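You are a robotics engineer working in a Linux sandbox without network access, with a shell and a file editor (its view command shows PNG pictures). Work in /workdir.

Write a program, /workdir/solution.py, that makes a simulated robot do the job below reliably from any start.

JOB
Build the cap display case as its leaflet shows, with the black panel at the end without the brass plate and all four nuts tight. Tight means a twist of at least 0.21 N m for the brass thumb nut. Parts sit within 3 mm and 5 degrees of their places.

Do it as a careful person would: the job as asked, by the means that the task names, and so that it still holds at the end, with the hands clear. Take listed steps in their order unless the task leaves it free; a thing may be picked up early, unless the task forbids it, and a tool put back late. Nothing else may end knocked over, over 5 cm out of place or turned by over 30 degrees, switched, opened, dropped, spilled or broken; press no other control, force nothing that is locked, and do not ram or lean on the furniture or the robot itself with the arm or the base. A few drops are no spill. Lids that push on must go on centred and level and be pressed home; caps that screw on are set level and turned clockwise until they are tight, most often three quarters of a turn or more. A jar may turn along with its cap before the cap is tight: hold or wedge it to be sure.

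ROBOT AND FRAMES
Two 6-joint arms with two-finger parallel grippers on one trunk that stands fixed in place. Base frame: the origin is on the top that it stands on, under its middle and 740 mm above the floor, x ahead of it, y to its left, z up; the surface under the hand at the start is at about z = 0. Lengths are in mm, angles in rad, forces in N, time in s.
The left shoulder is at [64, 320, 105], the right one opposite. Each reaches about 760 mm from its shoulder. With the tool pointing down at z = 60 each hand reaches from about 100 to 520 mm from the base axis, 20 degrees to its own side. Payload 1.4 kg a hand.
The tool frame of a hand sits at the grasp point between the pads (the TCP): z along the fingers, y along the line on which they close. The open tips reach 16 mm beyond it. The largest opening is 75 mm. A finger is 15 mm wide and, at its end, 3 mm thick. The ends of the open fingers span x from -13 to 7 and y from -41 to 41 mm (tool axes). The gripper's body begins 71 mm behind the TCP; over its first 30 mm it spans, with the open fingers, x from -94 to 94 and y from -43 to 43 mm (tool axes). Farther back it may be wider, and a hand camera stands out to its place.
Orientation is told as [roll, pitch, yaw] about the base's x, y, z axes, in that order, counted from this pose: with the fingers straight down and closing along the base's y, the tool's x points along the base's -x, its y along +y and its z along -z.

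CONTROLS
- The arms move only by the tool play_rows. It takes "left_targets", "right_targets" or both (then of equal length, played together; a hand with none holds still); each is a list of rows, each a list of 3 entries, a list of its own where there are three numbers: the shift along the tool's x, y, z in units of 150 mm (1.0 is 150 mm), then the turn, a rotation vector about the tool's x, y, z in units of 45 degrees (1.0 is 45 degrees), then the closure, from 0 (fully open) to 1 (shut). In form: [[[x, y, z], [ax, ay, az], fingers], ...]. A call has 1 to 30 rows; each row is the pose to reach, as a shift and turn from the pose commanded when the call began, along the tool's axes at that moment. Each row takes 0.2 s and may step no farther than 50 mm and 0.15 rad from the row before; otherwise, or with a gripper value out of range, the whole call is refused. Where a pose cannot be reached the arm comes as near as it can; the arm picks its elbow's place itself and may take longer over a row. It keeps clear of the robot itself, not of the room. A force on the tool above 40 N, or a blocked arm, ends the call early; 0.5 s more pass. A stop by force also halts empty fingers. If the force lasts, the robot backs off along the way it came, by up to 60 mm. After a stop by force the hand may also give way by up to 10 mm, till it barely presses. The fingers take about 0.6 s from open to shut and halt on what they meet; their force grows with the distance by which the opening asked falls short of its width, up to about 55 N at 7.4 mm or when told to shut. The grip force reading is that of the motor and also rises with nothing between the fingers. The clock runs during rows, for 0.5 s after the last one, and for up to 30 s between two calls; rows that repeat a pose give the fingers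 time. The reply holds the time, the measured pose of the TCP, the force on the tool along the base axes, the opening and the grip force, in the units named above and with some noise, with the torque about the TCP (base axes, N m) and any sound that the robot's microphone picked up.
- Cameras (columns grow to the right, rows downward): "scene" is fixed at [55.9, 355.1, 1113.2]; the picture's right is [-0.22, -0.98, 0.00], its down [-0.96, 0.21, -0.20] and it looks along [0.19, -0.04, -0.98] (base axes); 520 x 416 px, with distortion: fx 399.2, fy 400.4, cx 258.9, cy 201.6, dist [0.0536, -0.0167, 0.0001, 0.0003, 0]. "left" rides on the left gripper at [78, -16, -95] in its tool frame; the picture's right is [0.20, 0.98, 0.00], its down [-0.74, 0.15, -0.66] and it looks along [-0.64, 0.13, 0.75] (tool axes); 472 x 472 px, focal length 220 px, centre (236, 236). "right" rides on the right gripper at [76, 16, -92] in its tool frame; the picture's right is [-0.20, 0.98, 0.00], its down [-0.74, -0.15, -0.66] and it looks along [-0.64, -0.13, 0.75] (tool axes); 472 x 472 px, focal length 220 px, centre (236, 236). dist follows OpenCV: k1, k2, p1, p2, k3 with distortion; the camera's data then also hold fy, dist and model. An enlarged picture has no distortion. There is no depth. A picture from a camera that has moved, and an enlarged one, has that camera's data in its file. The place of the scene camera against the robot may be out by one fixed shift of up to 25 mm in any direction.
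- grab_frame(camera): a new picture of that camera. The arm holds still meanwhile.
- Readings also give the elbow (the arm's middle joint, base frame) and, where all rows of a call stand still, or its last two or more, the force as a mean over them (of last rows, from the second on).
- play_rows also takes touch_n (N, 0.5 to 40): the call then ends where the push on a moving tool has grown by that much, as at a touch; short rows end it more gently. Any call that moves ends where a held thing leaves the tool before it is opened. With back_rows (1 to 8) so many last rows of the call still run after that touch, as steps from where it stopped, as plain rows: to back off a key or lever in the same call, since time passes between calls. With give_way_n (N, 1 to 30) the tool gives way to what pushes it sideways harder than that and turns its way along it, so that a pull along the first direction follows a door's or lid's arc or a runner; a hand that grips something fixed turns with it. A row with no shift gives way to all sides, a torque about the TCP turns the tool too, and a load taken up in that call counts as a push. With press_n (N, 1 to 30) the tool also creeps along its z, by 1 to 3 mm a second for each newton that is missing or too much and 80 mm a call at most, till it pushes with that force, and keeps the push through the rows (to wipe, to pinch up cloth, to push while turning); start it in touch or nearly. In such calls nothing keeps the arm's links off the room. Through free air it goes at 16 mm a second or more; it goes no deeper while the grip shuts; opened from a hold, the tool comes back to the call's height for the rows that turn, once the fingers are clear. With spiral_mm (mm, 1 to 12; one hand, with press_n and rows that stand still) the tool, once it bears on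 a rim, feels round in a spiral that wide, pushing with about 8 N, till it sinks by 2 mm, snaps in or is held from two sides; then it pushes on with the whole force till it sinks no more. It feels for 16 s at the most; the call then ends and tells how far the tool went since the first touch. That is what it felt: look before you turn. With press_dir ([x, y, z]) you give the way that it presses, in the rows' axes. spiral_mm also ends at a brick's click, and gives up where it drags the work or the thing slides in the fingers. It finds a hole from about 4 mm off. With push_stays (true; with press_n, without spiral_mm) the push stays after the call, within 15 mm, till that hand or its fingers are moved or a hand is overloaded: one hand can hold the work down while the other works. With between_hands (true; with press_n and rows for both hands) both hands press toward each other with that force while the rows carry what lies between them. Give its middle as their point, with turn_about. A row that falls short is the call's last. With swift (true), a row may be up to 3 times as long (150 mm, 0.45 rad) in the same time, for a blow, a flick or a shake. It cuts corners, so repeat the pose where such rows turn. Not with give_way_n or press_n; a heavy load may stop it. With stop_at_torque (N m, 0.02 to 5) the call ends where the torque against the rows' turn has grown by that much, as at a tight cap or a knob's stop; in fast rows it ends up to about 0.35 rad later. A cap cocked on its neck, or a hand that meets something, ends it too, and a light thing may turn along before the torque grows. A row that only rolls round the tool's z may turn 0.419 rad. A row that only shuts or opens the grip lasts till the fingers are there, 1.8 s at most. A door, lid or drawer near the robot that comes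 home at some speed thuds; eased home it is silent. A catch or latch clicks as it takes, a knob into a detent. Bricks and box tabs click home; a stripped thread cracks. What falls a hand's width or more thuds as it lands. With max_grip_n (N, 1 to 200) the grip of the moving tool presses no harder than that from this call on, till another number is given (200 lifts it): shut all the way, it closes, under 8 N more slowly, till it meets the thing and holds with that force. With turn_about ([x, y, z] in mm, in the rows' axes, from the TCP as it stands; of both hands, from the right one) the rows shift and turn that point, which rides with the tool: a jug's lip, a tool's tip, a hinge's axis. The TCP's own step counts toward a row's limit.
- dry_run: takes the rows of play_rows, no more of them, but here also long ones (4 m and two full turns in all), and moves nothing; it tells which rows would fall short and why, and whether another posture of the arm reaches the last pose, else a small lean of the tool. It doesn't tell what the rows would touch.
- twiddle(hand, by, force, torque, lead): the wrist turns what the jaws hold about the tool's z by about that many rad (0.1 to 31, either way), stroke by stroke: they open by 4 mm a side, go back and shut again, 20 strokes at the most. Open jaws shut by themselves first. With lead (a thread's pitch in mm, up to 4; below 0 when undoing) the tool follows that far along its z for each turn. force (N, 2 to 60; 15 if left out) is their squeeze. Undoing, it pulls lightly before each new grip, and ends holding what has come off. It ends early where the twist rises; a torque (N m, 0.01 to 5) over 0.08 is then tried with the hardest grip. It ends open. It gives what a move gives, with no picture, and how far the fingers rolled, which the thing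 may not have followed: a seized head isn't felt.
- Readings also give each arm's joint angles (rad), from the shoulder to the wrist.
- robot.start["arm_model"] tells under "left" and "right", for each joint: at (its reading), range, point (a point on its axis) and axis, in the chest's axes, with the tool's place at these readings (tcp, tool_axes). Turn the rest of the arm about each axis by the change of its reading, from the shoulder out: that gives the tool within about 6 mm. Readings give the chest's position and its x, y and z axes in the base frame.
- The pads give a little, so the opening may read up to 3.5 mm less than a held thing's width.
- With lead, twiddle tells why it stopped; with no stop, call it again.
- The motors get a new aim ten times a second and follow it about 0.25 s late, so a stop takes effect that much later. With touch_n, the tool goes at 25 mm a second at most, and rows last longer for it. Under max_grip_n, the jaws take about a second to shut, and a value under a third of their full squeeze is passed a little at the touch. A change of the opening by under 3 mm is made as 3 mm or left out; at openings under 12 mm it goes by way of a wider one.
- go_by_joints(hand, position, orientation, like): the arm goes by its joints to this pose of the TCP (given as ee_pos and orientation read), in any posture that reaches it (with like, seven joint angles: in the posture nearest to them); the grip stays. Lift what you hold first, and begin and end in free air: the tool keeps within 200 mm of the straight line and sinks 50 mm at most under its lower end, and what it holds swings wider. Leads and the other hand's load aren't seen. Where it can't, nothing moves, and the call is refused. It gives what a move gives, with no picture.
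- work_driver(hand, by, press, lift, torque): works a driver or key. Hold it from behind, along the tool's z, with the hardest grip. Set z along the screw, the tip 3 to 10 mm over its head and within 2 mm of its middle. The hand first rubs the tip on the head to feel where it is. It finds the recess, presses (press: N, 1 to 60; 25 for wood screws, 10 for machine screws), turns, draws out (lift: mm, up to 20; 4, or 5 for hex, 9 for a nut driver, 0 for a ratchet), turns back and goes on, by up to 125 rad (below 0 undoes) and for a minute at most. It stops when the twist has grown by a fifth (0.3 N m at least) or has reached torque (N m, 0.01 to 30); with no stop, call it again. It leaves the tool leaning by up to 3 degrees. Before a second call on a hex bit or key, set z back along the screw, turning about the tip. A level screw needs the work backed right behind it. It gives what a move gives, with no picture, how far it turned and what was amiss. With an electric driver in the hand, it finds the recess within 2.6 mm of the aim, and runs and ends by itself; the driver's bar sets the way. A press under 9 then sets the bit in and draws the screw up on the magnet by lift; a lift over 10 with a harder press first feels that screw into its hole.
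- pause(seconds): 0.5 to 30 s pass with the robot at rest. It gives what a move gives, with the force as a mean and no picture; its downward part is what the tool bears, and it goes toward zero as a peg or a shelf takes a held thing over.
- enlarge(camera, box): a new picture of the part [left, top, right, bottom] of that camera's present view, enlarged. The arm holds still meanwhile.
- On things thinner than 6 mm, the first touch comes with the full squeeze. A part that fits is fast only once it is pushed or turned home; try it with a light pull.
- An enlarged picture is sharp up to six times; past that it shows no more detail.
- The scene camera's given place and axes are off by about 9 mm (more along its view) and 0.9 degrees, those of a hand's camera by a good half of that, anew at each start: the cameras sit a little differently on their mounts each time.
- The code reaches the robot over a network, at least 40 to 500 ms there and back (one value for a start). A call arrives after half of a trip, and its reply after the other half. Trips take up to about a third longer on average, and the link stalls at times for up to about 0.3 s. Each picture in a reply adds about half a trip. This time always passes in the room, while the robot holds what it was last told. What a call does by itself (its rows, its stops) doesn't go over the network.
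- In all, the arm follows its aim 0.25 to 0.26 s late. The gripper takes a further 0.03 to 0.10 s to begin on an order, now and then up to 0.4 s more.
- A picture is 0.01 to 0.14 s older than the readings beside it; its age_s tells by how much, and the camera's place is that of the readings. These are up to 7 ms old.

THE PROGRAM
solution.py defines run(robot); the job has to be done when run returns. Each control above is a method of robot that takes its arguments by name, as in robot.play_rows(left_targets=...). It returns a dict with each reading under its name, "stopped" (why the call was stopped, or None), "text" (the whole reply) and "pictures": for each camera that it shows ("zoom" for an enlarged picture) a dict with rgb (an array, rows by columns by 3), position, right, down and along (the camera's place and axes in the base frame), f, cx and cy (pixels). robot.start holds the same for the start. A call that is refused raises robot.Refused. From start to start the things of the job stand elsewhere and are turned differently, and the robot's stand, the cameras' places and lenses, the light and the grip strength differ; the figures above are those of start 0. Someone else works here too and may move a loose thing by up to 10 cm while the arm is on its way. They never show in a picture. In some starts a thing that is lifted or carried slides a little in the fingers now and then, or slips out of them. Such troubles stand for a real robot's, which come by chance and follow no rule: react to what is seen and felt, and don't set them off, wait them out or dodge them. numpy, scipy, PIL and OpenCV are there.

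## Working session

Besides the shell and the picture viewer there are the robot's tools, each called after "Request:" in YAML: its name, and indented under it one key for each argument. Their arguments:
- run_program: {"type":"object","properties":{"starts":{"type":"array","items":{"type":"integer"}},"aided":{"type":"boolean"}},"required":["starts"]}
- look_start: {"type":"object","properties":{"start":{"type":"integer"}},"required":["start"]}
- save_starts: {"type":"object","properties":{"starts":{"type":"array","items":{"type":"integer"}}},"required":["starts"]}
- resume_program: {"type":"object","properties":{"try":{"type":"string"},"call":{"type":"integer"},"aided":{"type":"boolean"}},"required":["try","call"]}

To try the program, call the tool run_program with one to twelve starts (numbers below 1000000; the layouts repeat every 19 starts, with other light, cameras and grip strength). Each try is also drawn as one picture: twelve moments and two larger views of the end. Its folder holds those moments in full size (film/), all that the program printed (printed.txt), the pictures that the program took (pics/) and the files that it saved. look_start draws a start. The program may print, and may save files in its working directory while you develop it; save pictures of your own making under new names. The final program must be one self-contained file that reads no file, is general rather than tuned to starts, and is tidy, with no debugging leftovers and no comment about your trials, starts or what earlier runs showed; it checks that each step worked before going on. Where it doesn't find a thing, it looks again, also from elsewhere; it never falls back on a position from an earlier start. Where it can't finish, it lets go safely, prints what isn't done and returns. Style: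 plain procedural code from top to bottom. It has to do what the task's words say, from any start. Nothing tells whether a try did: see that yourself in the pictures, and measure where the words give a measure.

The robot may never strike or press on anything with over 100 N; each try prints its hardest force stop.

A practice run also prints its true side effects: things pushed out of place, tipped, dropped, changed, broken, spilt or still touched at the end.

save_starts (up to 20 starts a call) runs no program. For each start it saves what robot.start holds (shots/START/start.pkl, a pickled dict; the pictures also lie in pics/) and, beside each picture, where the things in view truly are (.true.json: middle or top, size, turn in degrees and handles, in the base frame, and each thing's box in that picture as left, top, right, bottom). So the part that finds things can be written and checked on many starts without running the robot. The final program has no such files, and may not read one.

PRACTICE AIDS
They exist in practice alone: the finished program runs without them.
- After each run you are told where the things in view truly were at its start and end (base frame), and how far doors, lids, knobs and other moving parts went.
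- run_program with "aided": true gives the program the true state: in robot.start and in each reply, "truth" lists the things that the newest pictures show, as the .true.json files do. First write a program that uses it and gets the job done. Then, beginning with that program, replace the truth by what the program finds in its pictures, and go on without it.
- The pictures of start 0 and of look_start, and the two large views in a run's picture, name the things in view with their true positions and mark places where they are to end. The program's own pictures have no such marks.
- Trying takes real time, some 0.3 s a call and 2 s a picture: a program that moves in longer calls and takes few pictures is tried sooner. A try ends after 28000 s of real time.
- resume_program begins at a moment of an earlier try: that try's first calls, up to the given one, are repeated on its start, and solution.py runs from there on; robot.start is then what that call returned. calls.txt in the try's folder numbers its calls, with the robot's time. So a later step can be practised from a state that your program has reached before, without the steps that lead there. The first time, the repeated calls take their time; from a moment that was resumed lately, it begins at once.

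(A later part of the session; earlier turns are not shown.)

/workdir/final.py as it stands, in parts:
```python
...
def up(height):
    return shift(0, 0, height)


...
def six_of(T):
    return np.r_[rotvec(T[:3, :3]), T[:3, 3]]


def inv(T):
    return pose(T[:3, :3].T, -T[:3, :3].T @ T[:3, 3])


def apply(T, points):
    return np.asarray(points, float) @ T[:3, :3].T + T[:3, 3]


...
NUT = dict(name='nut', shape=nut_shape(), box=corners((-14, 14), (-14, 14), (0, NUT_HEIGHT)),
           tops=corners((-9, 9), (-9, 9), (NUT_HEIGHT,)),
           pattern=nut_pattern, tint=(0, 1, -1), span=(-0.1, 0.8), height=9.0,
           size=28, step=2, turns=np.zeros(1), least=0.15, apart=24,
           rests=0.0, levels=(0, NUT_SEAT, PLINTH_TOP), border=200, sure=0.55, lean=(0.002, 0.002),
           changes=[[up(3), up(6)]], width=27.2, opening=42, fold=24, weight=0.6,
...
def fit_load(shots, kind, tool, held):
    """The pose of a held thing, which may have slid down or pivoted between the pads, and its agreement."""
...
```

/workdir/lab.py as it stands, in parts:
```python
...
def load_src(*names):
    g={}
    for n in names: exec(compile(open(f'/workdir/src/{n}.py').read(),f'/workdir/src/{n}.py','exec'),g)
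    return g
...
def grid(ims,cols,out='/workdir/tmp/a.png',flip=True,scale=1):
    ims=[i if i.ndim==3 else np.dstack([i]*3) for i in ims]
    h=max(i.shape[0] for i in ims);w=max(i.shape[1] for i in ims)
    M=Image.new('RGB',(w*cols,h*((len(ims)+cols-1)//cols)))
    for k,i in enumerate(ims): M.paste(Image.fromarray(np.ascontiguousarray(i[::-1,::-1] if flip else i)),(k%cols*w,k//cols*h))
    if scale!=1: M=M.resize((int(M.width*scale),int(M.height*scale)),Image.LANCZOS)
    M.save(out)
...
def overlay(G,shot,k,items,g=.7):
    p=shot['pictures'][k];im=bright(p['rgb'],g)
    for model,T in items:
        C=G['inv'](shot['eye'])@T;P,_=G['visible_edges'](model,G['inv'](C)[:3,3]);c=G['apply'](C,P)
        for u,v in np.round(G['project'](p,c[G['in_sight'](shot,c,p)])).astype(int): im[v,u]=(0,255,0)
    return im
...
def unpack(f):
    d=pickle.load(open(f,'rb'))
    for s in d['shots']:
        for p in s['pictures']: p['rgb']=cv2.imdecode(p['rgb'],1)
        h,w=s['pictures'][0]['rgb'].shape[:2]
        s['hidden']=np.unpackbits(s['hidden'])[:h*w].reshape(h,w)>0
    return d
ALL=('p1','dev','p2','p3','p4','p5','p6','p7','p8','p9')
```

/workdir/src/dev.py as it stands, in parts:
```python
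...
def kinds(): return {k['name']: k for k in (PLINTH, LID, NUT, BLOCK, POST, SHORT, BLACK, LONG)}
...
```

```bash
cd /workdir/tmp; cat > v3.py <<'EOF'
import sys; sys.path.insert(0,'/workdir')
from lab import *
G=load_src(*ALL)
K=G['kinds']()
ims=[]
for f in sys.argv[1:]:
    d=unpack(glob.glob('/workdir/runs/'+f+'*')[0])
    for s in d['shots']:
        for k in range(len(s['pictures'])):
            ims.append(overlay(G,s,k,[(d.get('shape') or K.get(d['kind'],K['plinth'])['shape'],d['T'])]))
grid(ims[:12],3)
EOF
python3 v3.py 032_start48/k1081_held 032_start48/k1160_held
```

```text
(no output)
```

View /workdir/tmp/a.png

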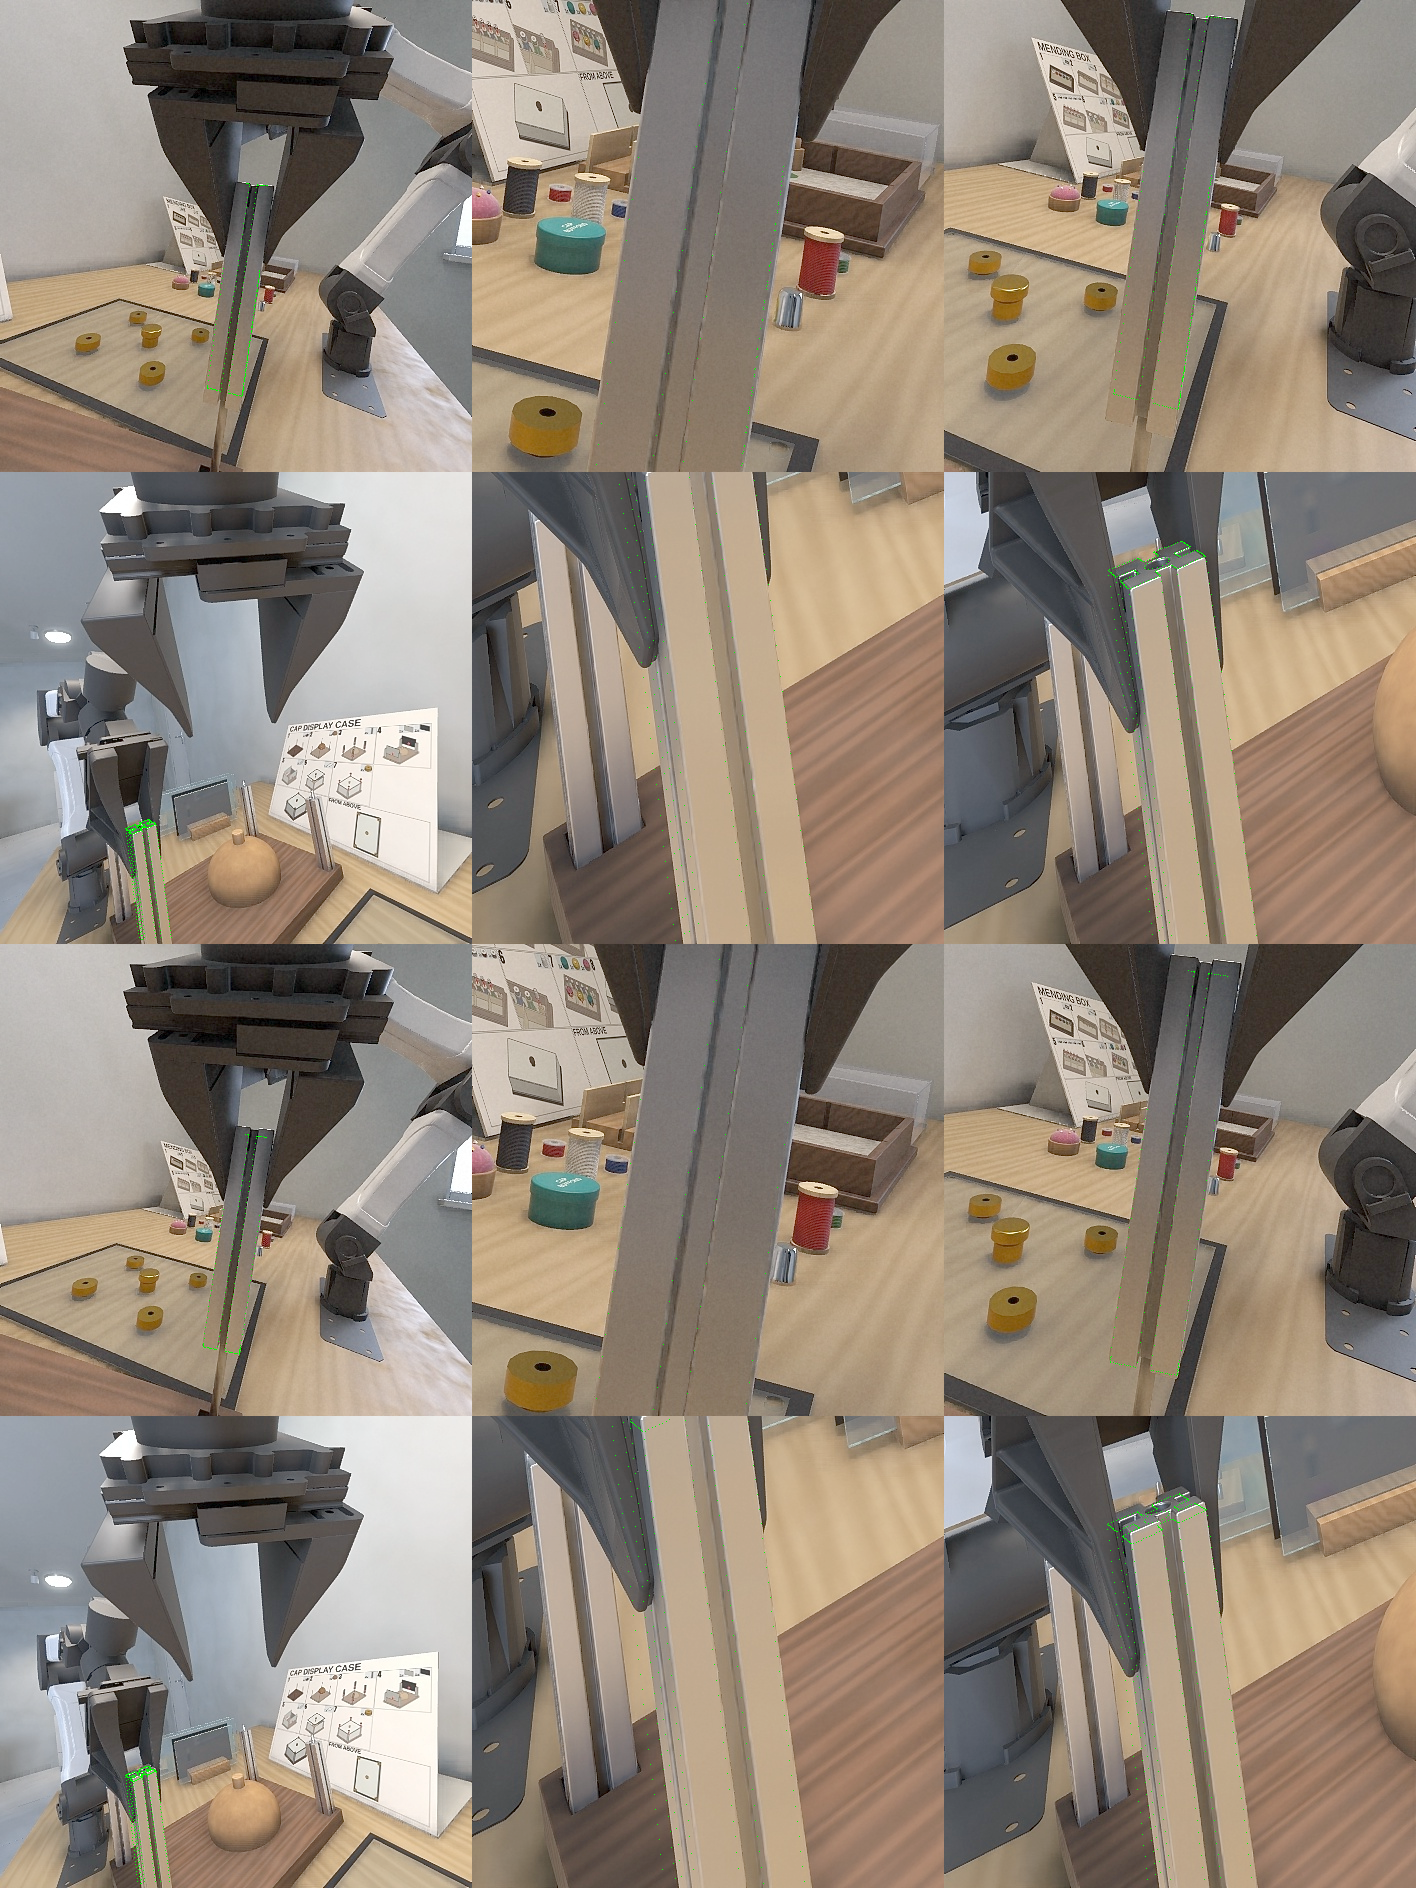

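```bash
cd /workdir; awk -F'[][]' '$2>=870 && $2<=925' runs/032_start41/out.txt | cut -c1-170; for s in 38 39 44 45 46 50; do echo == $s; awk '/STEP 7/{f=1} /STEP 8/{f=0} f && /half way/{g=1} f && g' runs/032_start$s/out.txt | cut -c1-150; done
```

```text
[872] case_left plinth [302.   97.5   1.9] d [-0.1  0.   0.1] [1.  1.  1.9] yaw 12.6 lean [-0.   0.1] agree 0.66 
[875] case_right plinth [301.5  96.   -0.6] d [-0. -0.  0.] [ 0.1 -0.4 -0.6] yaw 12.5 lean [-0.  0.] agree 0.85 
[875] held post [136.8 160.6 306.7] d [-0.5 -0.6  0. ] [0.2 0.3 0.6] yaw -167.7 lean [ 0.6 -0.1] agree 0.88 
[880] case_left plinth [302.   96.9   2.4] d [-0.1 -0.   0.1] [0.9 0.4 2.4] yaw 12.6 lean [-0.1  0.1] agree 0.72 
[883] case_right plinth [301.5  96.   -0.5] d [-0. -0.  0.] [ 0.2 -0.4 -0.5] yaw 12.5 lean [-0. -0.] agree 0.85 
[883] held post [137.6 159.6 293.2] d [-1.2  0.  -1.3] [ 0.4  1.8 -0.3] yaw -168.5 lean [ 0.3 -1.2] agree 0.91 
[884] lower 145.2 [[0.4, 0.2, 145.2]] [-0.3  0.1  0.3] 21.7
[885] lower 132.5 [[1.1, -0.9, 132.5]] [0.3 0.1 0.1] 21.7
[885] lower 132.5 [[1.0, -0.6, 132.5]] [0.3 0.1 0.1] 21.7
[886] lower 112.4 [[1.5, -1.4, 112.4]] [ 0.7 -0.5  1.1] 21.7
[887] lower 93.2 [[2.3, -4.8, 93.2]] [ 0.4 -0.4 -0.1] 21.7
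[888] lower 76.0 [[2.6, -5.2, 76.0]] [ 0.8 -0.8  3. ] 21.7
[889] STIR 1 [75.79]
[890] lower 71.7 [[2.1, -3.1, 71.7]] [ 1.5 -3.  -0.6] 21.7
[893] case_left plinth [304.3  97.6   1.7] d [ 0.  -0.1 -0.1] [3.3 0.6 1.7] yaw 12.3 lean [-0.1 -0. ] agree 0.64 
[896] case_right plinth [301.5  96.   -0.6] d [ 0. -0.  0.] [ 0.2 -0.3 -0.6] yaw 12.5 lean [-0. -0.] agree 0.78 
[896] held post [139.5 151.1 217.2] d [-4.9  0.1  2.6] [1.9 7.2 1.4] yaw -165.1 lean [ 1.2 -4.2] agree 0.79 
[896] half way 0.6
[900] lower 74.1 [[0.0, -3.3, 74.1]] [ 0.4  1.7 -2.2] 21.7
[901] lower 53.9 [[1.7, -9.4, 53.9]] [-0.4 -3.   2.5] 21.7
[901] NOT DOWN
[906] case_left plinth [303.1  97.    1.1] d [-0.   0.1  0. ] [2.  0.3 1.1] yaw 12.5 lean [0.1 0. ] agree 0.79 
[906] confirm post [137.1 157.9 141.4] d [ 0.4 -0.1 -0. ] [ 1.   2.4 -2.6] yaw -167.5 lean [0.  0.4] agree 0.82 
[906] CHECKPOINT 8 real 980 s
[906] STEP 8 post 3
[906] grasp post 0.31 tilt 39 [  0.   0. -44.]
[913] hover post [145.5 633.4 140.1] d [-0.1  0.1  1.8] [-0.3  1.1  0.1] yaw -11.4 lean [0.1 0. ] agree 0.76 
[916] gripped 21.7 [-0.17  0.17 -0.23  0.57 -0.17  0.74]
[917] lifted [-0.08  0.35 -2.57] [-0.4 -0.2 -2.4] 21.7
[924] case_left plinth [300.9  96.5   0. ] d [ 0. -0.  0.] [-0.3  0.2  0. ] yaw 12.5 lean [-0. -0.] agree 0.86 
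== 38
[864] half way 1.2
[867] lower 71.2 [[0.3, -2.4, 71.2]] [ 0.   2.9 -2.4] 21.8
[868] lower 47.7 [[0.2, -2.4, 47.7]] [-0.3 -1.6  1.1] 21.8
[869] lower 24.9 [[0.2, -2.5, 24.9]] [ 0.6 -0.3  0.4] 21.8
[870] lower 2.0 [[-0.1, -2.7, 2.0]] [1.  0.3 1.3] 21.8
[870] DOWN
[875] case_left plinth [300.8 100.9   1. ] d [0.  0.2 0.2] [0.3 1.  1. ] yaw 12.3 lean [0.2 0. ] agree 0.59 
[875] confirm post [137.3 164.5 142.2] d [ 0.1 -0.1 -0.2] [ 0.6 -0.3 -1.8] yaw -78.1 lean [-0.1  0.1] agree 0.75 
[875] CHECKPOINT 8 real 922 s
== 39
[868] half way 1.3
[871] lower 68.8 [[0.4, -1.7, 68.8]] [-0.7  1.7 -2.2] 21.7
[872] lower 45.4 [[0.7, -3.2, 45.4]] [ 0.3 -1.6  0.7] 21.7
[873] lower 23.0 [[0.7, -3.0, 23.0]] [ 0.6 -1.1  1.4] 21.7
[874] lower 1.5 [[1.2, -3.2, 1.5]] [ 0.4 -1.1  4.2] 21.7
[874] DOWN
[879] case_left plinth [301.2  98.9   0.6] d [-0.   0.1  0.1] [0.4 0.1 0.6] yaw 12.1 lean [0.1 0. ] agree 0.69 
[879] confirm post [137.1 164.4 143.6] d [-0.1  0.1 -0.3] [-0.5 -0.4 -0.4] yaw -78.3 lean [ 0.1 -0. ] agree 0.75 
[879] CHECKPOINT 8 real 1005 s
== 44
[852] half way 0.3
[855] lower 68.6 [[0.5, -1.7, 68.6]] [-0.3  2.1 -3.1] 21.8
[856] lower 47.5 [[0.9, -1.4, 47.5]] [-0.2 -0.7  0. ] 21.8
[857] lower 26.3 [[0.7, -0.6, 26.3]] [-0.1 -0.2  0.8] 21.8
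[858] lower 7.9 [[0.6, -0.6, 7.9]] [-1.6  0.9  5.3] 21.8
[859] lower 1.4 [[0.3, -1.1, 1.4]] [0.4 0.1 2.4] 21.8
[859] DOWN
[864] case_left plinth [301.3  99.9   0.3] d [ 0.   0.2 -0.1] [1.2 1.  0.3] yaw 11.8 lean [ 0.2 -0. ] agree 0.69 
[864] confirm post [136.6 161.2 141.6] d [ 0.2 -0.5  0.5] [ 2.9 -1.3 -2.4] yaw -77.6 lean [-0.3  0.5] agree 0.75 
[864] CHECKPOINT 8 real 983 s
== 45
[958] half way 1.0
[961] lower 69.0 [[-0.9, -2.8, 69.0]] [ 0.   0.7 -2. ] 21.8
[962] lower 45.0 [[0.0, -2.4, 45.0]] [ 0.2 -2.   0.3] 21.8
[963] lower 20.6 [[-0.0, -2.3, 20.6]] [ 0.6 -1.8  0.2] 21.8
[964] lower 3.4 [[-0.2, -3.0, 3.4]] [0.2 0.4 4.6] 21.8
[964] DOWN
[969] case_left plinth [300.3 100.3   1.9] d [ 0.   0.2 -0.1] [ 1.7 -0.9  1.9] yaw 12.9 lean [0.2 0. ] agree 0.65 
[969] confirm post [133.3 162.1 141.6] d [ 0.3 -0.1  0.2] [ 1.2 -1.2 -2.4] yaw -76.9 lean [-0.3  0. ] agree 0.88 
[969] CHECKPOINT 8 real 959 s
== 46
[917] half way 3.6
[920] lower 70.9 [[-1.4, -6.4, 70.9]] [ 0.4  1.2 -2.1] 21.6
[921] lower 49.7 [[-0.4, -5.6, 49.7]] [-0.6 -0.8  0.7] 21.6
[922] lower 28.6 [[-0.7, -5.3, 28.6]] [ 0.6 -1.3  0.8] 21.6
[923] lower 8.8 [[-0.7, -5.2, 8.8]] [ 0.2 -1.1  0.3] 21.6
[924] lower 2.1 [[-0.6, -5.4, 2.1]] [ 0.3 -1.2  0.2] 21.6
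[924] DOWN
[929] case_left plinth [298.5  97.    0.4] d [0.  0.1 0. ] [0.5 0.3 0.4] yaw 13.7 lean [0.1 0. ] agree 0.61 
[929] confirm post [132.8 156.6 142.9] d [ 0.1 -0.1  0.2] [ 0.7 -0.5 -1.1] yaw -76.2 lean [-0.2  0.1] agree 0.72 
[929] CHECKPOINT 8 real 900 s
== 50
[873] half way 0.9
[876] lower 68.5 [[0.3, -0.8, 68.5]] [-0.7  1.9 -1.9] 21.8
[877] lower 44.3 [[0.7, -2.2, 44.3]] [-0.4  0.   0.5] 21.8
[878] lower 20.7 [[1.3, -1.9, 20.7]] [ 0.1 -0.2 -0.2] 21.8
[879] lower 1.8 [[0.8, -2.3, 1.8]] [ 2.6 -0.8  4. ] 21.8
[879] DOWN
[884] case_left plinth [301.  100.2   0.6] d [ 0.   0.1 -0.2] [ 1.2 -0.1  0.6] yaw 12.4 lean [ 0.1 -0. ] agree 0.61 
[884] confirm post [134.9 162.2 143. ] d [ 0.2 -0.1  0. ] [ 1.2 -1.3 -1. ] yaw -77.3 lean [-0.2  0. ] agree 0.74 
[884] CHECKPOINT 8 real 1017 s
```

```bash
cd /workdir; awk -F'[][]' '$2>=490 && $2<=570' runs/032_start48/out.txt | cut -c1-170; echo;  awk -F'[][]' '$2>=770 && $2<=850' runs/032_start48/out.txt | cut -c1-170; echo; awk -F'[][]' '$2>=1905 && $2<=2060' runs/032_start45/out.txt | grep -v twist | cut -c1-170
```

```text
[491] hover nut [ 381.  -224.8   -0. ] d [ 0. -0. -0.] [-0.9 -0.9 -0. ] yaw 0.0 lean [-0. -0.] agree 0.93 
[494] gripped 26.9 [-0.04  0.1  -0.19  0.71 -0.16  1.05]
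[495] lifted [-1.09 -1.03 -3.16] [ 0.3  0.4 -1.5] 26.9
[498] STOPPED play_rows stopped in row 6 (right hand): the held thing left the tool; the commanded pose is now the measured one
[498] NOTE heard thud
[499] AGAIN the arm was stopped in row 6 (right hand): the held thing left the tool; the commanded pose is now the measured one
[499] TROUBLE the arm was stopped in row 6 (right hand): the held thing left the tool; the commanded pose is now the measured one
[502] NOTE right hand out of reach, approached as far as the arm can row 2 (row 2: joint 4 at its end (1 is at the shoulder); short by 4.0 mm and 0.0 rad)
[503] CLEAR a pose is out of reach
[517] locate lid [360.1 -39.4   0.1] d [-0.2 -0.1  0.2] [-2.   0.5  0.3] yaw 2.7 lean [-0.2  0.1] agree 0.74 
[527] locate nut [305.7 -88.9   2.6] d [ 0.  -0.  -0.8] [ 3.4  1.  -0.6] yaw 1.9 lean [-0.2  0.1] agree 0.92 
[537] locate nut [302.3   9.4   6. ] d [-0.  0. -0.] [4.2 3.1 6. ] yaw 2.3 lean [-0.1  0.2] agree 0.18 
[537] locate nut [310.5  17.4   5.2] d [ 0.  -0.  -2.1] [-1.4 -2.2  5.2] yaw 0.3 lean [-0. -0.] agree 0.96 
[548] locate nut [ 530.8 -205.3   -0.7] d [-0.  -0.   0.1] [ 3.4 -0.4 -0.7] yaw 2.9 lean [-0.  0.] agree 0.77 
[558] locate nut [149.  -99.2   0. ] d [ 0.   0.  -2.9] [0.1 0.  0. ] yaw -5.5 lean [ 0. -0.] agree 0.94 
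[558] grasp nut 0.28 tilt 15 [ 0.   0.  12.5]
[564] hover nut [ 529.3 -205.5   -0. ] d [ 0. -0.  0.] [-1.5 -0.1 -0. ] yaw 2.9 lean [-0. -0.] agree 0.94 
[568] gripped 25.2 [-0.13  0.07 -0.03  0.54 -0.22  0.49]
[569] lifted [-1.34 -0.5  -5.04] [ 0.3 -0.2 -0.4] 25.2

[771] hover cap block [613.4 544.8  -0.2] d [-0. -0.  0.] [-0.1 -1.2  0.5] yaw -0.4 lean [-0. -0.] agree 0.48 
[777] gripped 20.5 [-0.02  0.12 -0.18  1.1   0.04  1.36]
[778] lifted [ 0.07  0.09 -9.  ] [-0.4 -0.8 -2.2] 20.5
[779] STOPPED play_rows stopped in row 6 (left hand): the held thing left the tool; the commanded pose is now the measured one
[780] AGAIN the arm was stopped in row 6 (left hand): the held thing left the tool; the commanded pose is now the measured one
[780] TROUBLE the arm was stopped in row 6 (left hand): the held thing left the tool; the commanded pose is now the measured one
[782] CLEAR a pose is out of reach
[798] locate plinth [304.1  97.5   0.6] d [-0.1 -0.1 -0.2] [-0.4  0.9  0.6] yaw 12.1 lean [-0.1  0.1] agree 0.61 
[798] locate plinth [302.5  95.9   0.4] d [-0.  -0.4 -1.3] [-7.6  3.1  0.4] yaw 13.0 lean [-0.4 -0.1] agree 0.61 
[798] plinth [ 0.    0.   -0.91  2.69 -2.12  0.  ] [-4.21  2.51] 0.910267283423509
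[808] locate cap block [603.3 540.7   1. ] d [ 0.  -0.   0.7] [-10.1  -4.1   1.2] yaw 0.3 lean [-0. -0.] agree 0.55 
[808] locate cap block [630.6 568.3   0.7] d [ 0.   0.  -0.3] [-2.8 -0.5  1. ] yaw -0.7 lean [ 0. -0.] agree 0.23 
[809] grasp cap block 0.22 tilt 50 [ 0.  0. 78.]
[815] hover cap block [604.  540.5   1.4] d [ 0. -0.  0.] [ 0.7 -0.3  0.4] yaw 0.3 lean [-0. -0.] agree 0.68 
[818] gripped 20.5 [ 0.26 -0.11 -0.01 -0.98  0.07 -0.09]
[819] lifted [-0.49  0.93 -4.04] [-1.9  0.6 -1.8] 20.4
[829] case_left plinth [305.2  98.    0.7] d [-0.1  0.1 -0. ] [1.2 0.2 0.7] yaw 12.1 lean [0.  0.1] agree 0.54 
[832] case_right plinth [305.4  96.8   0.4] d [ 0. -0.  0.] [ 1.1 -1.   0.4] yaw 12.1 lean [-0. -0.] agree 0.63 
[832] held cap block [339.2 106.2  72.1] d [ 0.2 -0.   0.3] [ 0.4  0.8 -2.6] yaw -32.6 lean [-0.3 -0.1] agree 0.73 
[837] case_left plinth [303.5  97.9   0.8] d [-0.1 -0.   0.1] [-0.5  0.5  0.8] yaw 12.1 lean [-0.1  0.1] agree 0.57 
[840] case_right plinth [305.4  96.8   0.5] d [ 0. -0.  0.] [ 1.1 -1.   0.5] yaw 12.1 lean [-0. -0.] agree 0.68 
[840] held cap block [338.1 106.1  50.9] d [-0.2  0.1  0.1] [-0.5  0.4 -0.4] yaw -32.7 lean [0.1 0.2] agree 0.74 
[849] lower 19.8 [[-0.4, 0.1, 19.8]] [ 0.5 -0.8 -0.7] 20.4
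[850] lower 5.7 [[0.3, -0.2, 5.7]] [-0.5 -0.6 -0.3] 20.4
[850] lower 5.7 [[0.1, -0.3, 5.7]] [-0.5 -0.6 -0.3] 20.4

[1912] case_left plinth [299.5  98.6   1. ] d [-0.   0.1  0.1] [ 1. -2.  1.] yaw 13.2 lean [0.1 0. ] agree 0.60 
[1912] confirm nut [177.3 -27.3 147.2] d [-0. -0.  0.] [-0.8  1.  -0. ] yaw 0.0 lean [-0.  0.] agree 0.93 
[1912] CHECKPOINT 19 real 2357 s
[1912] STEP 19 nut 4
[1912] stroke [ 30.   -46.83 -21.83 -96.83]
[1917] hover nut [230.8 131.1 147.3] d [-0. -0. -0.] [ 2.1 -2.3  0.1] yaw -0.0 lean [-0.  0.] agree 0.92 
[1920] gripped 26.7 [ 0.05 -0.22  0.13 -0.71  0.06 -0.89]
[1921] STOPPED play_rows stopped in row 8 (left hand): the held thing left the tool; the commanded pose is now the measured one
[1922] TROUBLE the arm was stopped in row 8 (left hand): the held thing left the tool; the commanded pose is now the measured one
[1938] locate plinth [297.4 100.7   0.3] d [0.2 0.2 0.1] [-0.6  0.5  0.3] yaw 13.2 lean [ 0.2 -0.1] agree 0.56 
[1938] locate plinth [294.7 108.   -0.3] d [0.3 0.1 0.7] [ 2.1 -2.7 -0.3] yaw 11.8 lean [ 0.1 -0.3] agree 0.41 
[1950] locate nut [229.5 128.4 148.8] d [-0.  -0.  -0.7] [-0.6 -2.9  1.4] yaw -0.6 lean [-0.  0.] agree 0.79 
[1952] stroke [ 30.   -47.07 -22.07 -97.07]
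[1957] hover nut [230.3 129.2 147.3] d [-0. -0.  0.] [0.9 0.9 0.1] yaw 0.0 lean [-0.  0.] agree 0.92 
[1960] gripped 26.2 [ 0.26  0.12  0.08  0.37 -0.07  0.83]
[1961] lifted [ 0.87  0.23 -2.14] [-0.4  0.3 -1.7] 26.2
[1968] case_left plinth [299.3 100.8   1.2] d [ 0.2 -0.   0. ] [ 1.9 -0.3  1.2] yaw 13.2 lean [ 0.  -0.2] agree 0.68 
[1968] held nut [129.2 164.3 189.4] d [-0.4 -0.5 -0.1] [-2.5  0.5 -0.7] yaw 0.2 lean [-0.4  0.4] agree 0.83 
[1973] case_left plinth [299.3 101.9   0.7] d [0.3 0.1 0.2] [2.2 0.8 0.7] yaw 13.4 lean [ 0.1 -0.3] agree 0.68 
[1973] held nut [131.2 164.2 168.2] d [0.7 0.5 0.2] [-1.8  1.3  1.1] yaw 0.2 lean [ 0.6 -0.7] agree 0.88 
[1979] lower 13.6 [[-0.3, -0.3, 13.6]] [ 1.6 -0.1 -0.1] 26.2
[1980] lower 5.6 [[-0.6, -0.1, 5.6]] [-2.3 -0.2  3.8] 26.0
[1983] captive 2.498251991844812
[1985] pulled 1.8 from 3.5 [ -2.2  -1.2 -10. ]
```

```bash
cd /workdir/tmp; cat > t9.py <<'EOF'
from t4 import *
K=kinds()
for f in sorted(glob.glob('/workdir/runs/032_start4[268]/k*held*.pkl')):
    d=unpack(f); kind=K[d['kind']]
    if kind is NUT: continue
    tool=d['guess']@inv(d['held'])
    T,agree=fit_load(d['shots'][:1],kind,tool,d['held']@up(20)) if False else fit_load(d['shots'][:1],kind,tool,d['held'])
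    T2,agree2=fit_load(d['shots'][:1],kind,tool,d['held']@up(min(30,np.ptp(kind['box'][:,2])/4)))
    foot=[(0,0,kind['box'][:,2].min())]
    print(f[18:-4],'%.2f'%agree,(six_of(inv(d['T'])@T)*[57,57,57,1,1,1]).round(1),'foot',(apply(T,foot)-apply(d['T'],foot))[0].round(1),'| slid %.2f'%agree2,(apply(T2,foot)-apply(T,foot))[0].round(1))
EOF
time python3 t9.py
```

```text
start42/k0811_held_cap 0.65 [-0.6 -0.1 -0.1 -2.3 -0.8 -0.7] foot [-2.1 -1.3 -0.7] | slid 0.73 [0.4 0.2 0. ]
start42/k0819_held_cap 0.71 [-0.3  1.  -0.  -1.3 -0.7 -0.3] foot [-1.1 -0.9 -0.4] | slid 0.73 [-0.8 -0.5 -0.1]
start42/k0853_held_post 0.91 [ 0.9  0.1  0.6  0.2 -2.5  0.7] foot [-0.1  0.6  0.8] | slid 0.92 [-0.1  0.3  0.1]
start42/k0863_held_post 0.91 [ 1.  -0.   0.2 -0.2  0.9  0.4] foot [ 0.8 -3.1  0.5] | slid 0.90 [-0.1  0.3  0.1]
start42/k0888_held_post 0.94 [ 2.9  0.2  0.5  0.6 -7.7 -1.1] foot [-0.3  1.2 -0.9] | slid 0.91 [-0.5  2.2  1. ]
start42/k0921_held_post 0.86 [ 0.1 -3.7 -3.1 -5.5 -0.8 -2. ] foot [-0.  -2.8 -1.9] | slid 0.85 [-0.2  0.7  0.6]
start42/k0931_held_post 0.84 [-0.1 -2.8 -0.7 -5.4 -0.2 -0.8] foot [-0.2 -0.9 -0.6] | slid 0.84 [ 0.1 -0.6 -0.5]
start42/k0972_held_post 0.88 [ 0.2 -0.6 -1.5 -0.6 -0.6 -0.8] foot [-0.  -0.8 -0.8] | slid 0.88 [ 0.1 -0.6 -0.5]
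start42/k1027_held_post 0.91 [ 0.3 -1.8 -1.1 -2.6 -0.7 -1. ] foot [ 0.3 -1.3 -0.9] | slid 0.91 [-0.   0.1  0.1]
start42/k1035_held_post 0.89 [ 0.   0.1 -0.8 -0.2 -0.2  0. ] foot [-0.3  0.3  0. ] | slid 0.89 [-0.   0.1  0.1]
start42/k1076_held_post 0.87 [ 0.2 -0.7 -1.  -1.2 -0.6 -0.1] foot [-0.  -0.3 -0.1] | slid 0.89 [-0.4  1.6  0.6]
start42/k1084_held_post 0.87 [ 0.1 -0.4 -0.9 -0.2 -0.3 -0.5] foot [-0.  -0.6 -0.5] | slid 0.87 [-0.1  0.2  0.1]
start42/k1200_held_post 0.85 [-0.2  1.9 -1.1  4.2  2.2 -2.2] foot [ 0.3 -2.  -2. ] | slid 0.84 [-0.2  1.   1.3]
start42/k1210_held_post 0.83 [ 3.8  0.7 -2.5  1.5 -6.7 -1.3] foot [ 0.2 -1.7 -1.1] | slid 0.83 [-0.  0.  0.]
start42/k1235_held_post 0.90 [ 1.8  0.5 -1.4  1.2 -3.2 -0.6] foot [ 0.1 -0.7 -0.5] | slid 0.90 [ 0.  -0.1 -0. ]
start42/k1272_held_post 0.94 [ 0.  -0.2  0.2 -0.7 -0.   0.2] foot [-0.3 -0.   0.2] | slid 0.93 [-0.1 -0.   0.1]
start42/k1280_held_post 0.96 [-0.1  0.4  0.4  1.5  0.3  0.2] foot [0.5 0.1 0.2] | slid 0.96 [-0.1 -0.   0.1]
start42/k1294_held_post 0.95 [ 0.1 -2.5  0.5 -3.6 -0.2 -1.2] foot [ 2.   0.5 -1.1] | slid 0.92 [-0.8 -0.3  0.4]
start42/k1331_held_post 0.91 [0.  0.5 4.6 0.7 0.8 0.8] foot [0.7 0.5 0.8] | slid 0.93 [-0.2  0.9  0.7]
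start42/k1340_held_post 0.93 [0.  0.2 0.6 1.4 0.2 1.2] foot [ 0.5 -1.   1.2] | slid 0.93 [-0.2  0.8  0.7]
start42/k1355_held_post 0.91 [ 0.3 -0.4 -1.6 -1.5 -0.8  0.3] foot [-0.2  0.5  0.3] | slid 0.91 [-0.   0.1  0.1]
start42/k1392_held_short 0.83 [ 1.  -4.3  0.1  1.7  0.6  1.7] foot [ 4.7 -9.8  2. ] | slid 0.88 [-4.   7.4 27.1]
start42/k1404_held_short 0.95 [-0.3  0.2  0.   1.2  0.5  0.4] foot [ 0.1 -0.7  0.4] | slid 0.94 [-0.7  1.8  4.4]
start42/k1425_held_short 0.86 [-0.1 -0.4 -0.   0.2  0.2  0.6] foot [ 0.1 -1.   0.6] | slid 0.86 [-1.6  3.5 11.2]
start42/k1459_held_black 0.81 [ 0.2 -2.  -0.1 -0.7 -0.1 -3.8] foot [ 1.  -3.4 -3.7] | slid 0.81 [-1.8  5.1  9.2]
start42/k1470_held_black 0.76 [-0.1  0.3  0.  -0.2  0.  -0.1] foot [-0.3  0.7 -0.1] | slid 0.76 [-1.2  2.1  8.3]
start42/k1495_held_black 0.86 [ 0.   0.3  0.1 -0.6 -0.1  0. ] foot [-0.4  1.1  0. ] | slid 0.84 [-0.9  1.7  4.6]
start42/k1529_held_long 0.88 [-0.4  0.9  0.3  1.7  0.3  2.3] foot [ 0.  -0.6  2.3] | slid 0.89 [-0.4 -0.3  1.6]
start42/k1539_held_long 0.83 [-0.1 -0.   0.3  0.1 -0.2  0.3] foot [ 0.2 -0.4  0.3] | slid 0.83 [-1.7  0.  21.1]
start42/k1558_held_long 0.83 [-0.5 -4.  -0.7 -0.8  2.1 -3.1] foot [ 7.2  2.6 -2.9] | slid 0.85 [-11.4  -4.9  23.3]
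start42/k1592_held_long 0.87 [-0.4  0.2  0.1  0.8  0.7 -0.8] foot [ 0.4  0.  -0.8] | slid 0.88 [-0.6 -0.  -0.6]
start42/k1602_held_long 0.90 [-0.   0.1  0.1 -0.4 -0.   0.1] foot [-0.6 -0.2  0.1] | slid 0.90 [-5.7 -2.5 16.6]
start42/k1625_held_long 0.85 [ 0.2 -0.5  0.   0.7 -0.4  1.1] foot [1.7 0.3 1.1] | slid 0.88 [-2.3 -1.6 12.5]
start42/k1663_held_lid 0.94 [-0.1 -0.1 -0.2  0.7  0.3 -0.3] foot [ 0.7  0.5 -0.3] | slid 0.94 [-0.  0.  0.]
start42/k1676_held_lid 0.93 [-0.1 -0.1 -0.2  1.   0.3 -0.4] foot [ 0.9  0.5 -0.4] | slid 0.93 [-0.  0.  0.]
start46/k0778_held_cap 0.70 [-2.3  3.7 -0.  -1.2 -0.8  0.2] foot [-0.1  1.4  0.3] | slid 0.69 [ 0.  -0.1 -0. ]
start46/k0787_held_cap 0.71 [-1.9  2.8 -0.1 -0.8 -0.5  0.1] foot [-0.   0.9  0.1] | slid 0.71 [ 0.  -0.   0.1]
start46/k0826_held_post 0.78 [-0.2  0.6 -0.5  2.8  0.5 13.1] foot [ 0.3 -1.3 13.1] | slid 0.77 [-0.1  0.2  0.1]
start46/k0835_held_post 0.67 [ 0.5 -3.1 -1.2  0.2 -0.1  1. ] foot [ 2.8 -6.8  1.1] | slid 0.78 [-1.6  4.1 13.4]
start46/k0853_held_post 0.89 [-0.  -0.7  1.  -1.5  0.   3.7] foot [ 0.1 -0.   3.7] | slid 0.87 [ 0.3 -0.5  6.8]
start46/k0887_held_post 0.74 [ 0.  -1.4  1.3 -3.1 -0.2  0.1] foot [-0.  -0.2  0.2] | slid 0.73 [-0.2  0.4  0.5]
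start46/k0895_held_post 0.71 [ 0.  -0.5 -0.7  0.2 -0.  -1.2] foot [ 0.3 -1.2 -1.1] | slid 0.69 [-1.5  2.6 11.6]
start46/k0917_held_post 0.75 [ 0.1  0.1  0.7 -0.2 -0.1  0.3] foot [0.  0.3 0.3] | slid 0.75 [-0.   0.1  0.1]
start46/k0952_held_post 0.77 [-0.7 -0.2  0.5 -0.4  1.8 -0.1] foot [ 0.2  0.1 -0.1] | slid 0.77 [-0.1 -0.1  0.2]
start46/k0961_held_post 0.76 [-0.1 -0.1 -0.  -0.5  3.   0. ] foot [2.7 1.  0. ] | slid 0.75 [-1.1 -0.4  1.4]
start46/k0973_held_post 0.89 [-1.7 -0.4  5.  -2.1  5.7 -1.5] foot [ 1.7  1.5 -1.4] | slid 0.88 [ 2.8  1.1 19.8]
start46/k1008_held_post 0.65 [  2.1   0.2   4.5  -1.8   3.2 -10.9] foot [  4.1  -7.1 -10.8] | slid 0.66 [-1.   2.6 13.5]
start46/k1016_held_post 0.67 [-0.2  0.1 -0.1  0.   0.7 -0.2] foot [ 0.2 -0.2 -0.2] | slid 0.67 [ 0. -0. -0.]
start46/k1027_held_post 0.77 [ 6.7  0.4  0.1  0.3 -3.9 -0.5] foot [  4.1 -10.4   0.1] | slid 0.81 [-1.8  4.2 18.2]
start46/k1062_held_short 0.91 [-0.3 -0.4  0.2 -0.8  0.3  0.7] foot [-0.3 -0.2  0.7] | slid 0.89 [ 0.5 -0.8 -1.8]
start46/k1074_held_short 0.95 [-0.2 -0.2  0.1  0.3  0.4 -0.7] foot [ 0.1 -0.7 -0.7] | slid 0.93 [-1.2  2.3  4. ]
start46/k1099_held_short 0.85 [ 0.1 -0.6 -0.  -1.1 -0.3 -0.1] foot [-0.1 -0.3 -0.1] | slid 0.86 [-2.1  4.   7.2]
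start46/k1135_held_black 0.87 [-0.2  0.1  0.1  0.2  0.3  0. ] foot [-0.2  0.   0. ] | slid 0.89 [-0.3  0.5  1.4]
start46/k1146_held_black 0.78 [-0.2 -0.1  0.1 -0.5  0.   0. ] foot [-0.4  0.3  0. ] | slid 0.81 [-1.5  2.3  7.7]
start46/k1170_held_black 0.87 [-0.1  0.2  0.2 -0.7 -0.1 -0.8] foot [-0.6  1.  -0.8] | slid 0.86 [-1.1  1.9  4.3]
start46/k1209_held_long 0.84 [-0.2  0.2  0.2  1.2 -0.  -0.1] foot [ 0.8 -0.2 -0.1] | slid 0.85 [ 1.   0.6 -1.8]
start46/k1219_held_long 0.87 [-0.2  2.2  0.6  2.2 -0.9  4.9] foot [-2.1 -1.9  5. ] | slid 0.86 [ 1.7  0.8 -3. ]
start46/k1251_held_long 0.83 [ 0.3  2.3 -0.3  2.8  0.9 -3.8] foot [-2.3  1.  -3.7] | slid 0.81 [ 0.2 -1.3  4.1]
start46/k1286_held_long 0.83 [-0.2  0.1  0.1  1.3  0.4 -0.3] foot [ 1.1  0.2 -0.3] | slid 0.83 [ 0.  -0.   0.1]
start46/k1297_held_long 0.81 [ 0.1  0.1  0.  -0.2 -0.2 -0.1] foot [-0.5 -0.1 -0.1] | slid 0.84 [-4.9 -4.  20.3]
start46/k1317_held_long 0.93 [-1.   0.2 -0.2 -1.   2.3 -1. ] foot [-1.4 -0.1 -1. ] | slid 0.93 [ 0.1 -0.   0.1]
start46/k1355_held_lid 0.95 [-0.  -0.2 -0.3  0.2  0.8 -0.5] foot [-0.   0.8 -0.5] | slid 0.60 [1.6 0.6 7.5]
start46/k1368_held_lid 0.95 [-0.  -0.2 -0.2  0.2  0.6 -0.5] foot [ 0.   0.6 -0.5] | slid 0.95 [-0. -0.  0.]
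start48/k0832_held_cap 0.64 [-3.2  3.1 -0.4 -2.2 -3.4 -0.1] foot [-3.7 -1.7 -0.1] | slid 0.63 [0.8 0.7 0.4]
start48/k0840_held_cap 0.69 [-3.2  2.3 -0.1 -0.8 -2.  -0.2] foot [-1.8 -1.2 -0.2] | slid 0.71 [-0. -0.  0.]
start48/k0877_held_post 0.96 [-0.1 -0.   0.5 -0.1  0.1  1.2] foot [0.  0.1 1.2] | slid 0.95 [-0.1  0.3  0.2]
start48/k0885_held_post 0.93 [ 0.8 -0.2  0.  -0.4  2.   0.7] foot [ 0.8 -3.7  0.8] | slid 0.92 [-0.1  0.4  0.2]
start48/k0903_held_post 0.95 [ 0.6  0.   0.6  0.2 -4.2 -0.2] foot [-0.7  2.7 -0.2] | slid 0.94 [-0.1  0.3  0.1]
start48/k0940_held_post 0.87 [ 0.1 -0.3  0.2 -0.8 -0.2  0.3] foot [0.  0.2 0.3] | slid 0.76 [-0.2  1.3 35.9]
start48/k0966_held_post 0.91 [ 0.4 -1.1 -2.4 -1.9 -1.1 -0.4] foot [-0.1 -0.7 -0.4] | slid 0.90 [ 0.  0. -0.]
start48/k1000_held_post 0.88 [-0.3 -0.1  0.  -0.2  2.  -0.5] foot [ 1.3  0.3 -0.4] | slid 0.92 [-0.3 -0.1 -0. ]
start48/k1008_held_post 0.88 [ 1.1 -0.  -0.1 -0.1  1.  -0.4] foot [ 3.4  0.8 -0.4] | slid 0.90 [-0.1 -0.  -0.1]
start48/k1023_held_post 0.90 [-0.3 -0.  -0.  -0.1  1.7 -0.7] foot [ 0.9  0.2 -0.7] | slid 0.91 [-0.6 -0.2  0.3]
start48/k1054_held_post 0.92 [ 0.1 -0.1  0.4 -2.3 -0.3  1.7] foot [-0.5  2.   1.7] | slid 0.92 [-0.2  0.6  0.5]
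start48/k1062_held_post 0.93 [ 0.1  0.6  1.1 -0.6 -0.   1.9] foot [-0.3  1.9  1.9] | slid 0.94 [-0.2  0.6  0.5]
start48/k1081_held_post 0.89 [ 0.7  0.5 -1.  -8.7 -1.7 -1.7] foot [-2.6  9.3 -1.7] | slid 0.89 [-0.1  0.3  0.2]
start48/k1091_held_post 0.95 [ 0.1  0.7  0.6 -0.6 -0.2  1.7] foot [-0.3  2.   1.8] | slid 0.95 [ 0.  -0.1 -0. ]
start48/k1101_held_post 0.94 [-0.1  0.9  1.   1.1  0.3  2.2] foot [-0.2  1.   2.2] | slid 0.95 [-0.2  0.7  0.5]
start48/k1114_held_post 0.91 [ 0.7  1.5 -1.1 -8.9 -1.7 -0.1] foot [-3.2 11.7 -0.2] | slid 0.91 [-0.1  0.3  0.2]
start48/k1124_held_post 0.92 [ 0.1  0.6  0.6 -0.5 -0.1  1.4] foot [-0.3  1.8  1.4] | slid 0.92 [ 0. -0. -0.]
start48/k1134_held_post 0.95 [-0.1  0.7  0.7  1.   0.3  2.4] foot [-0.1  0.7  2.4] | slid 0.95 [-0.2  0.7  0.5]
start48/k1160_held_post 0.93 [  0.6  -3.3  -4.1 -10.7  -1.7   2.4] foot [-1.5  2.8  2.7] | slid 0.91 [-0.4  1.2  0.6]
start48/k1201_held_short 0.97 [-0.  -0.1 -0.2  3.   0.4  0.3] foot [ 1.  -3.   0.2] | slid 0.97 [-1.6  4.3 11.6]
start48/k1213_held_short 0.97 [-0.1 -0.3 -0.   1.1  0.2  0.1] foot [ 0.4 -1.7  0.1] | slid 0.96 [-1.6  4.2 11. ]
start48/k1238_held_short 0.90 [ 0.  -1.6 -0.1  0.  -0.   0.6] foot [ 0.7 -3.3  0.6] | slid 0.89 [-1.8  4.8 11.3]
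start48/k1274_held_black 0.79 [  0.9  -6.1  -0.6  -1.2  -0.6 -12.5] foot [  3.6 -10.9 -11.8] | slid 0.91 [-4.1 12.1 17.5]
start48/k1285_held_black 0.86 [ 0.4 -0.  -0.4  1.4 -0.3 -0.4] foot [ 0.8 -1.3 -0.4] | slid 0.87 [-1.3  2.7  7.9]
start48/k1308_held_black 0.71 [-0.5 -0.2 -0.2 -0.2 -0.1 -8.1] foot [-1.  -0.5 -8.1] | slid 0.79 [-1.1  1.7 24.8]
start48/k1356_held_long 0.85 [-0.4  0.5  0.   0.3  0.7  1.9] foot [-0.8 -0.3  1.9] | slid 0.87 [-2.5 -1.6  8.6]
start48/k1366_held_long 0.90 [-0.2 -0.1  0.  -0.3  0.3  0.1] foot [-0.1 -0.1  0.1] | slid 0.90 [-1.7 -1.   5. ]
start48/k1394_held_long 0.92 [-0.8 -1.7 -1.1  0.8  3.5  0.2] foot [3.8 2.7 0.2] | slid 0.92 [-2.8 -1.6  8.4]
start48/k1428_held_long 0.85 [-0.1  0.4 -0.   1.4  0.3 -1.1] foot [ 0.6  0.2 -1.1] | slid 0.87 [0.6 0.1 0.3]
start48/k1439_held_long 0.86 [ 0.  -0.2 -0.  -0.3 -0.  -0.1] foot [ 0.   0.  -0.1] | slid 0.86 [-2.8 -1.4  8.7]
start48/k1463_held_long 0.82 [ 0.3  3.2 -0.   1.6 -0.6  3.3] foot [-4.9 -1.1  3.5] | slid 0.90 [5.9 0.7 6.7]
start48/k1505_held_lid 0.93 [ 0.  -0.2 -0.4  1.1  0.5 -0.5] foot [ 1.   0.8 -0.5] | slid 0.93 [-0.  0.  0.]
start48/k1518_held_lid 0.94 [-0.1 -0.2 -0.5  0.9  1.  -0.8] foot [ 0.7  1.2 -0.8] | slid 0.94 [ 0. -0.  0.]
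real	1m36.307s
user	1m35.470s
sys	0m0.129s
```

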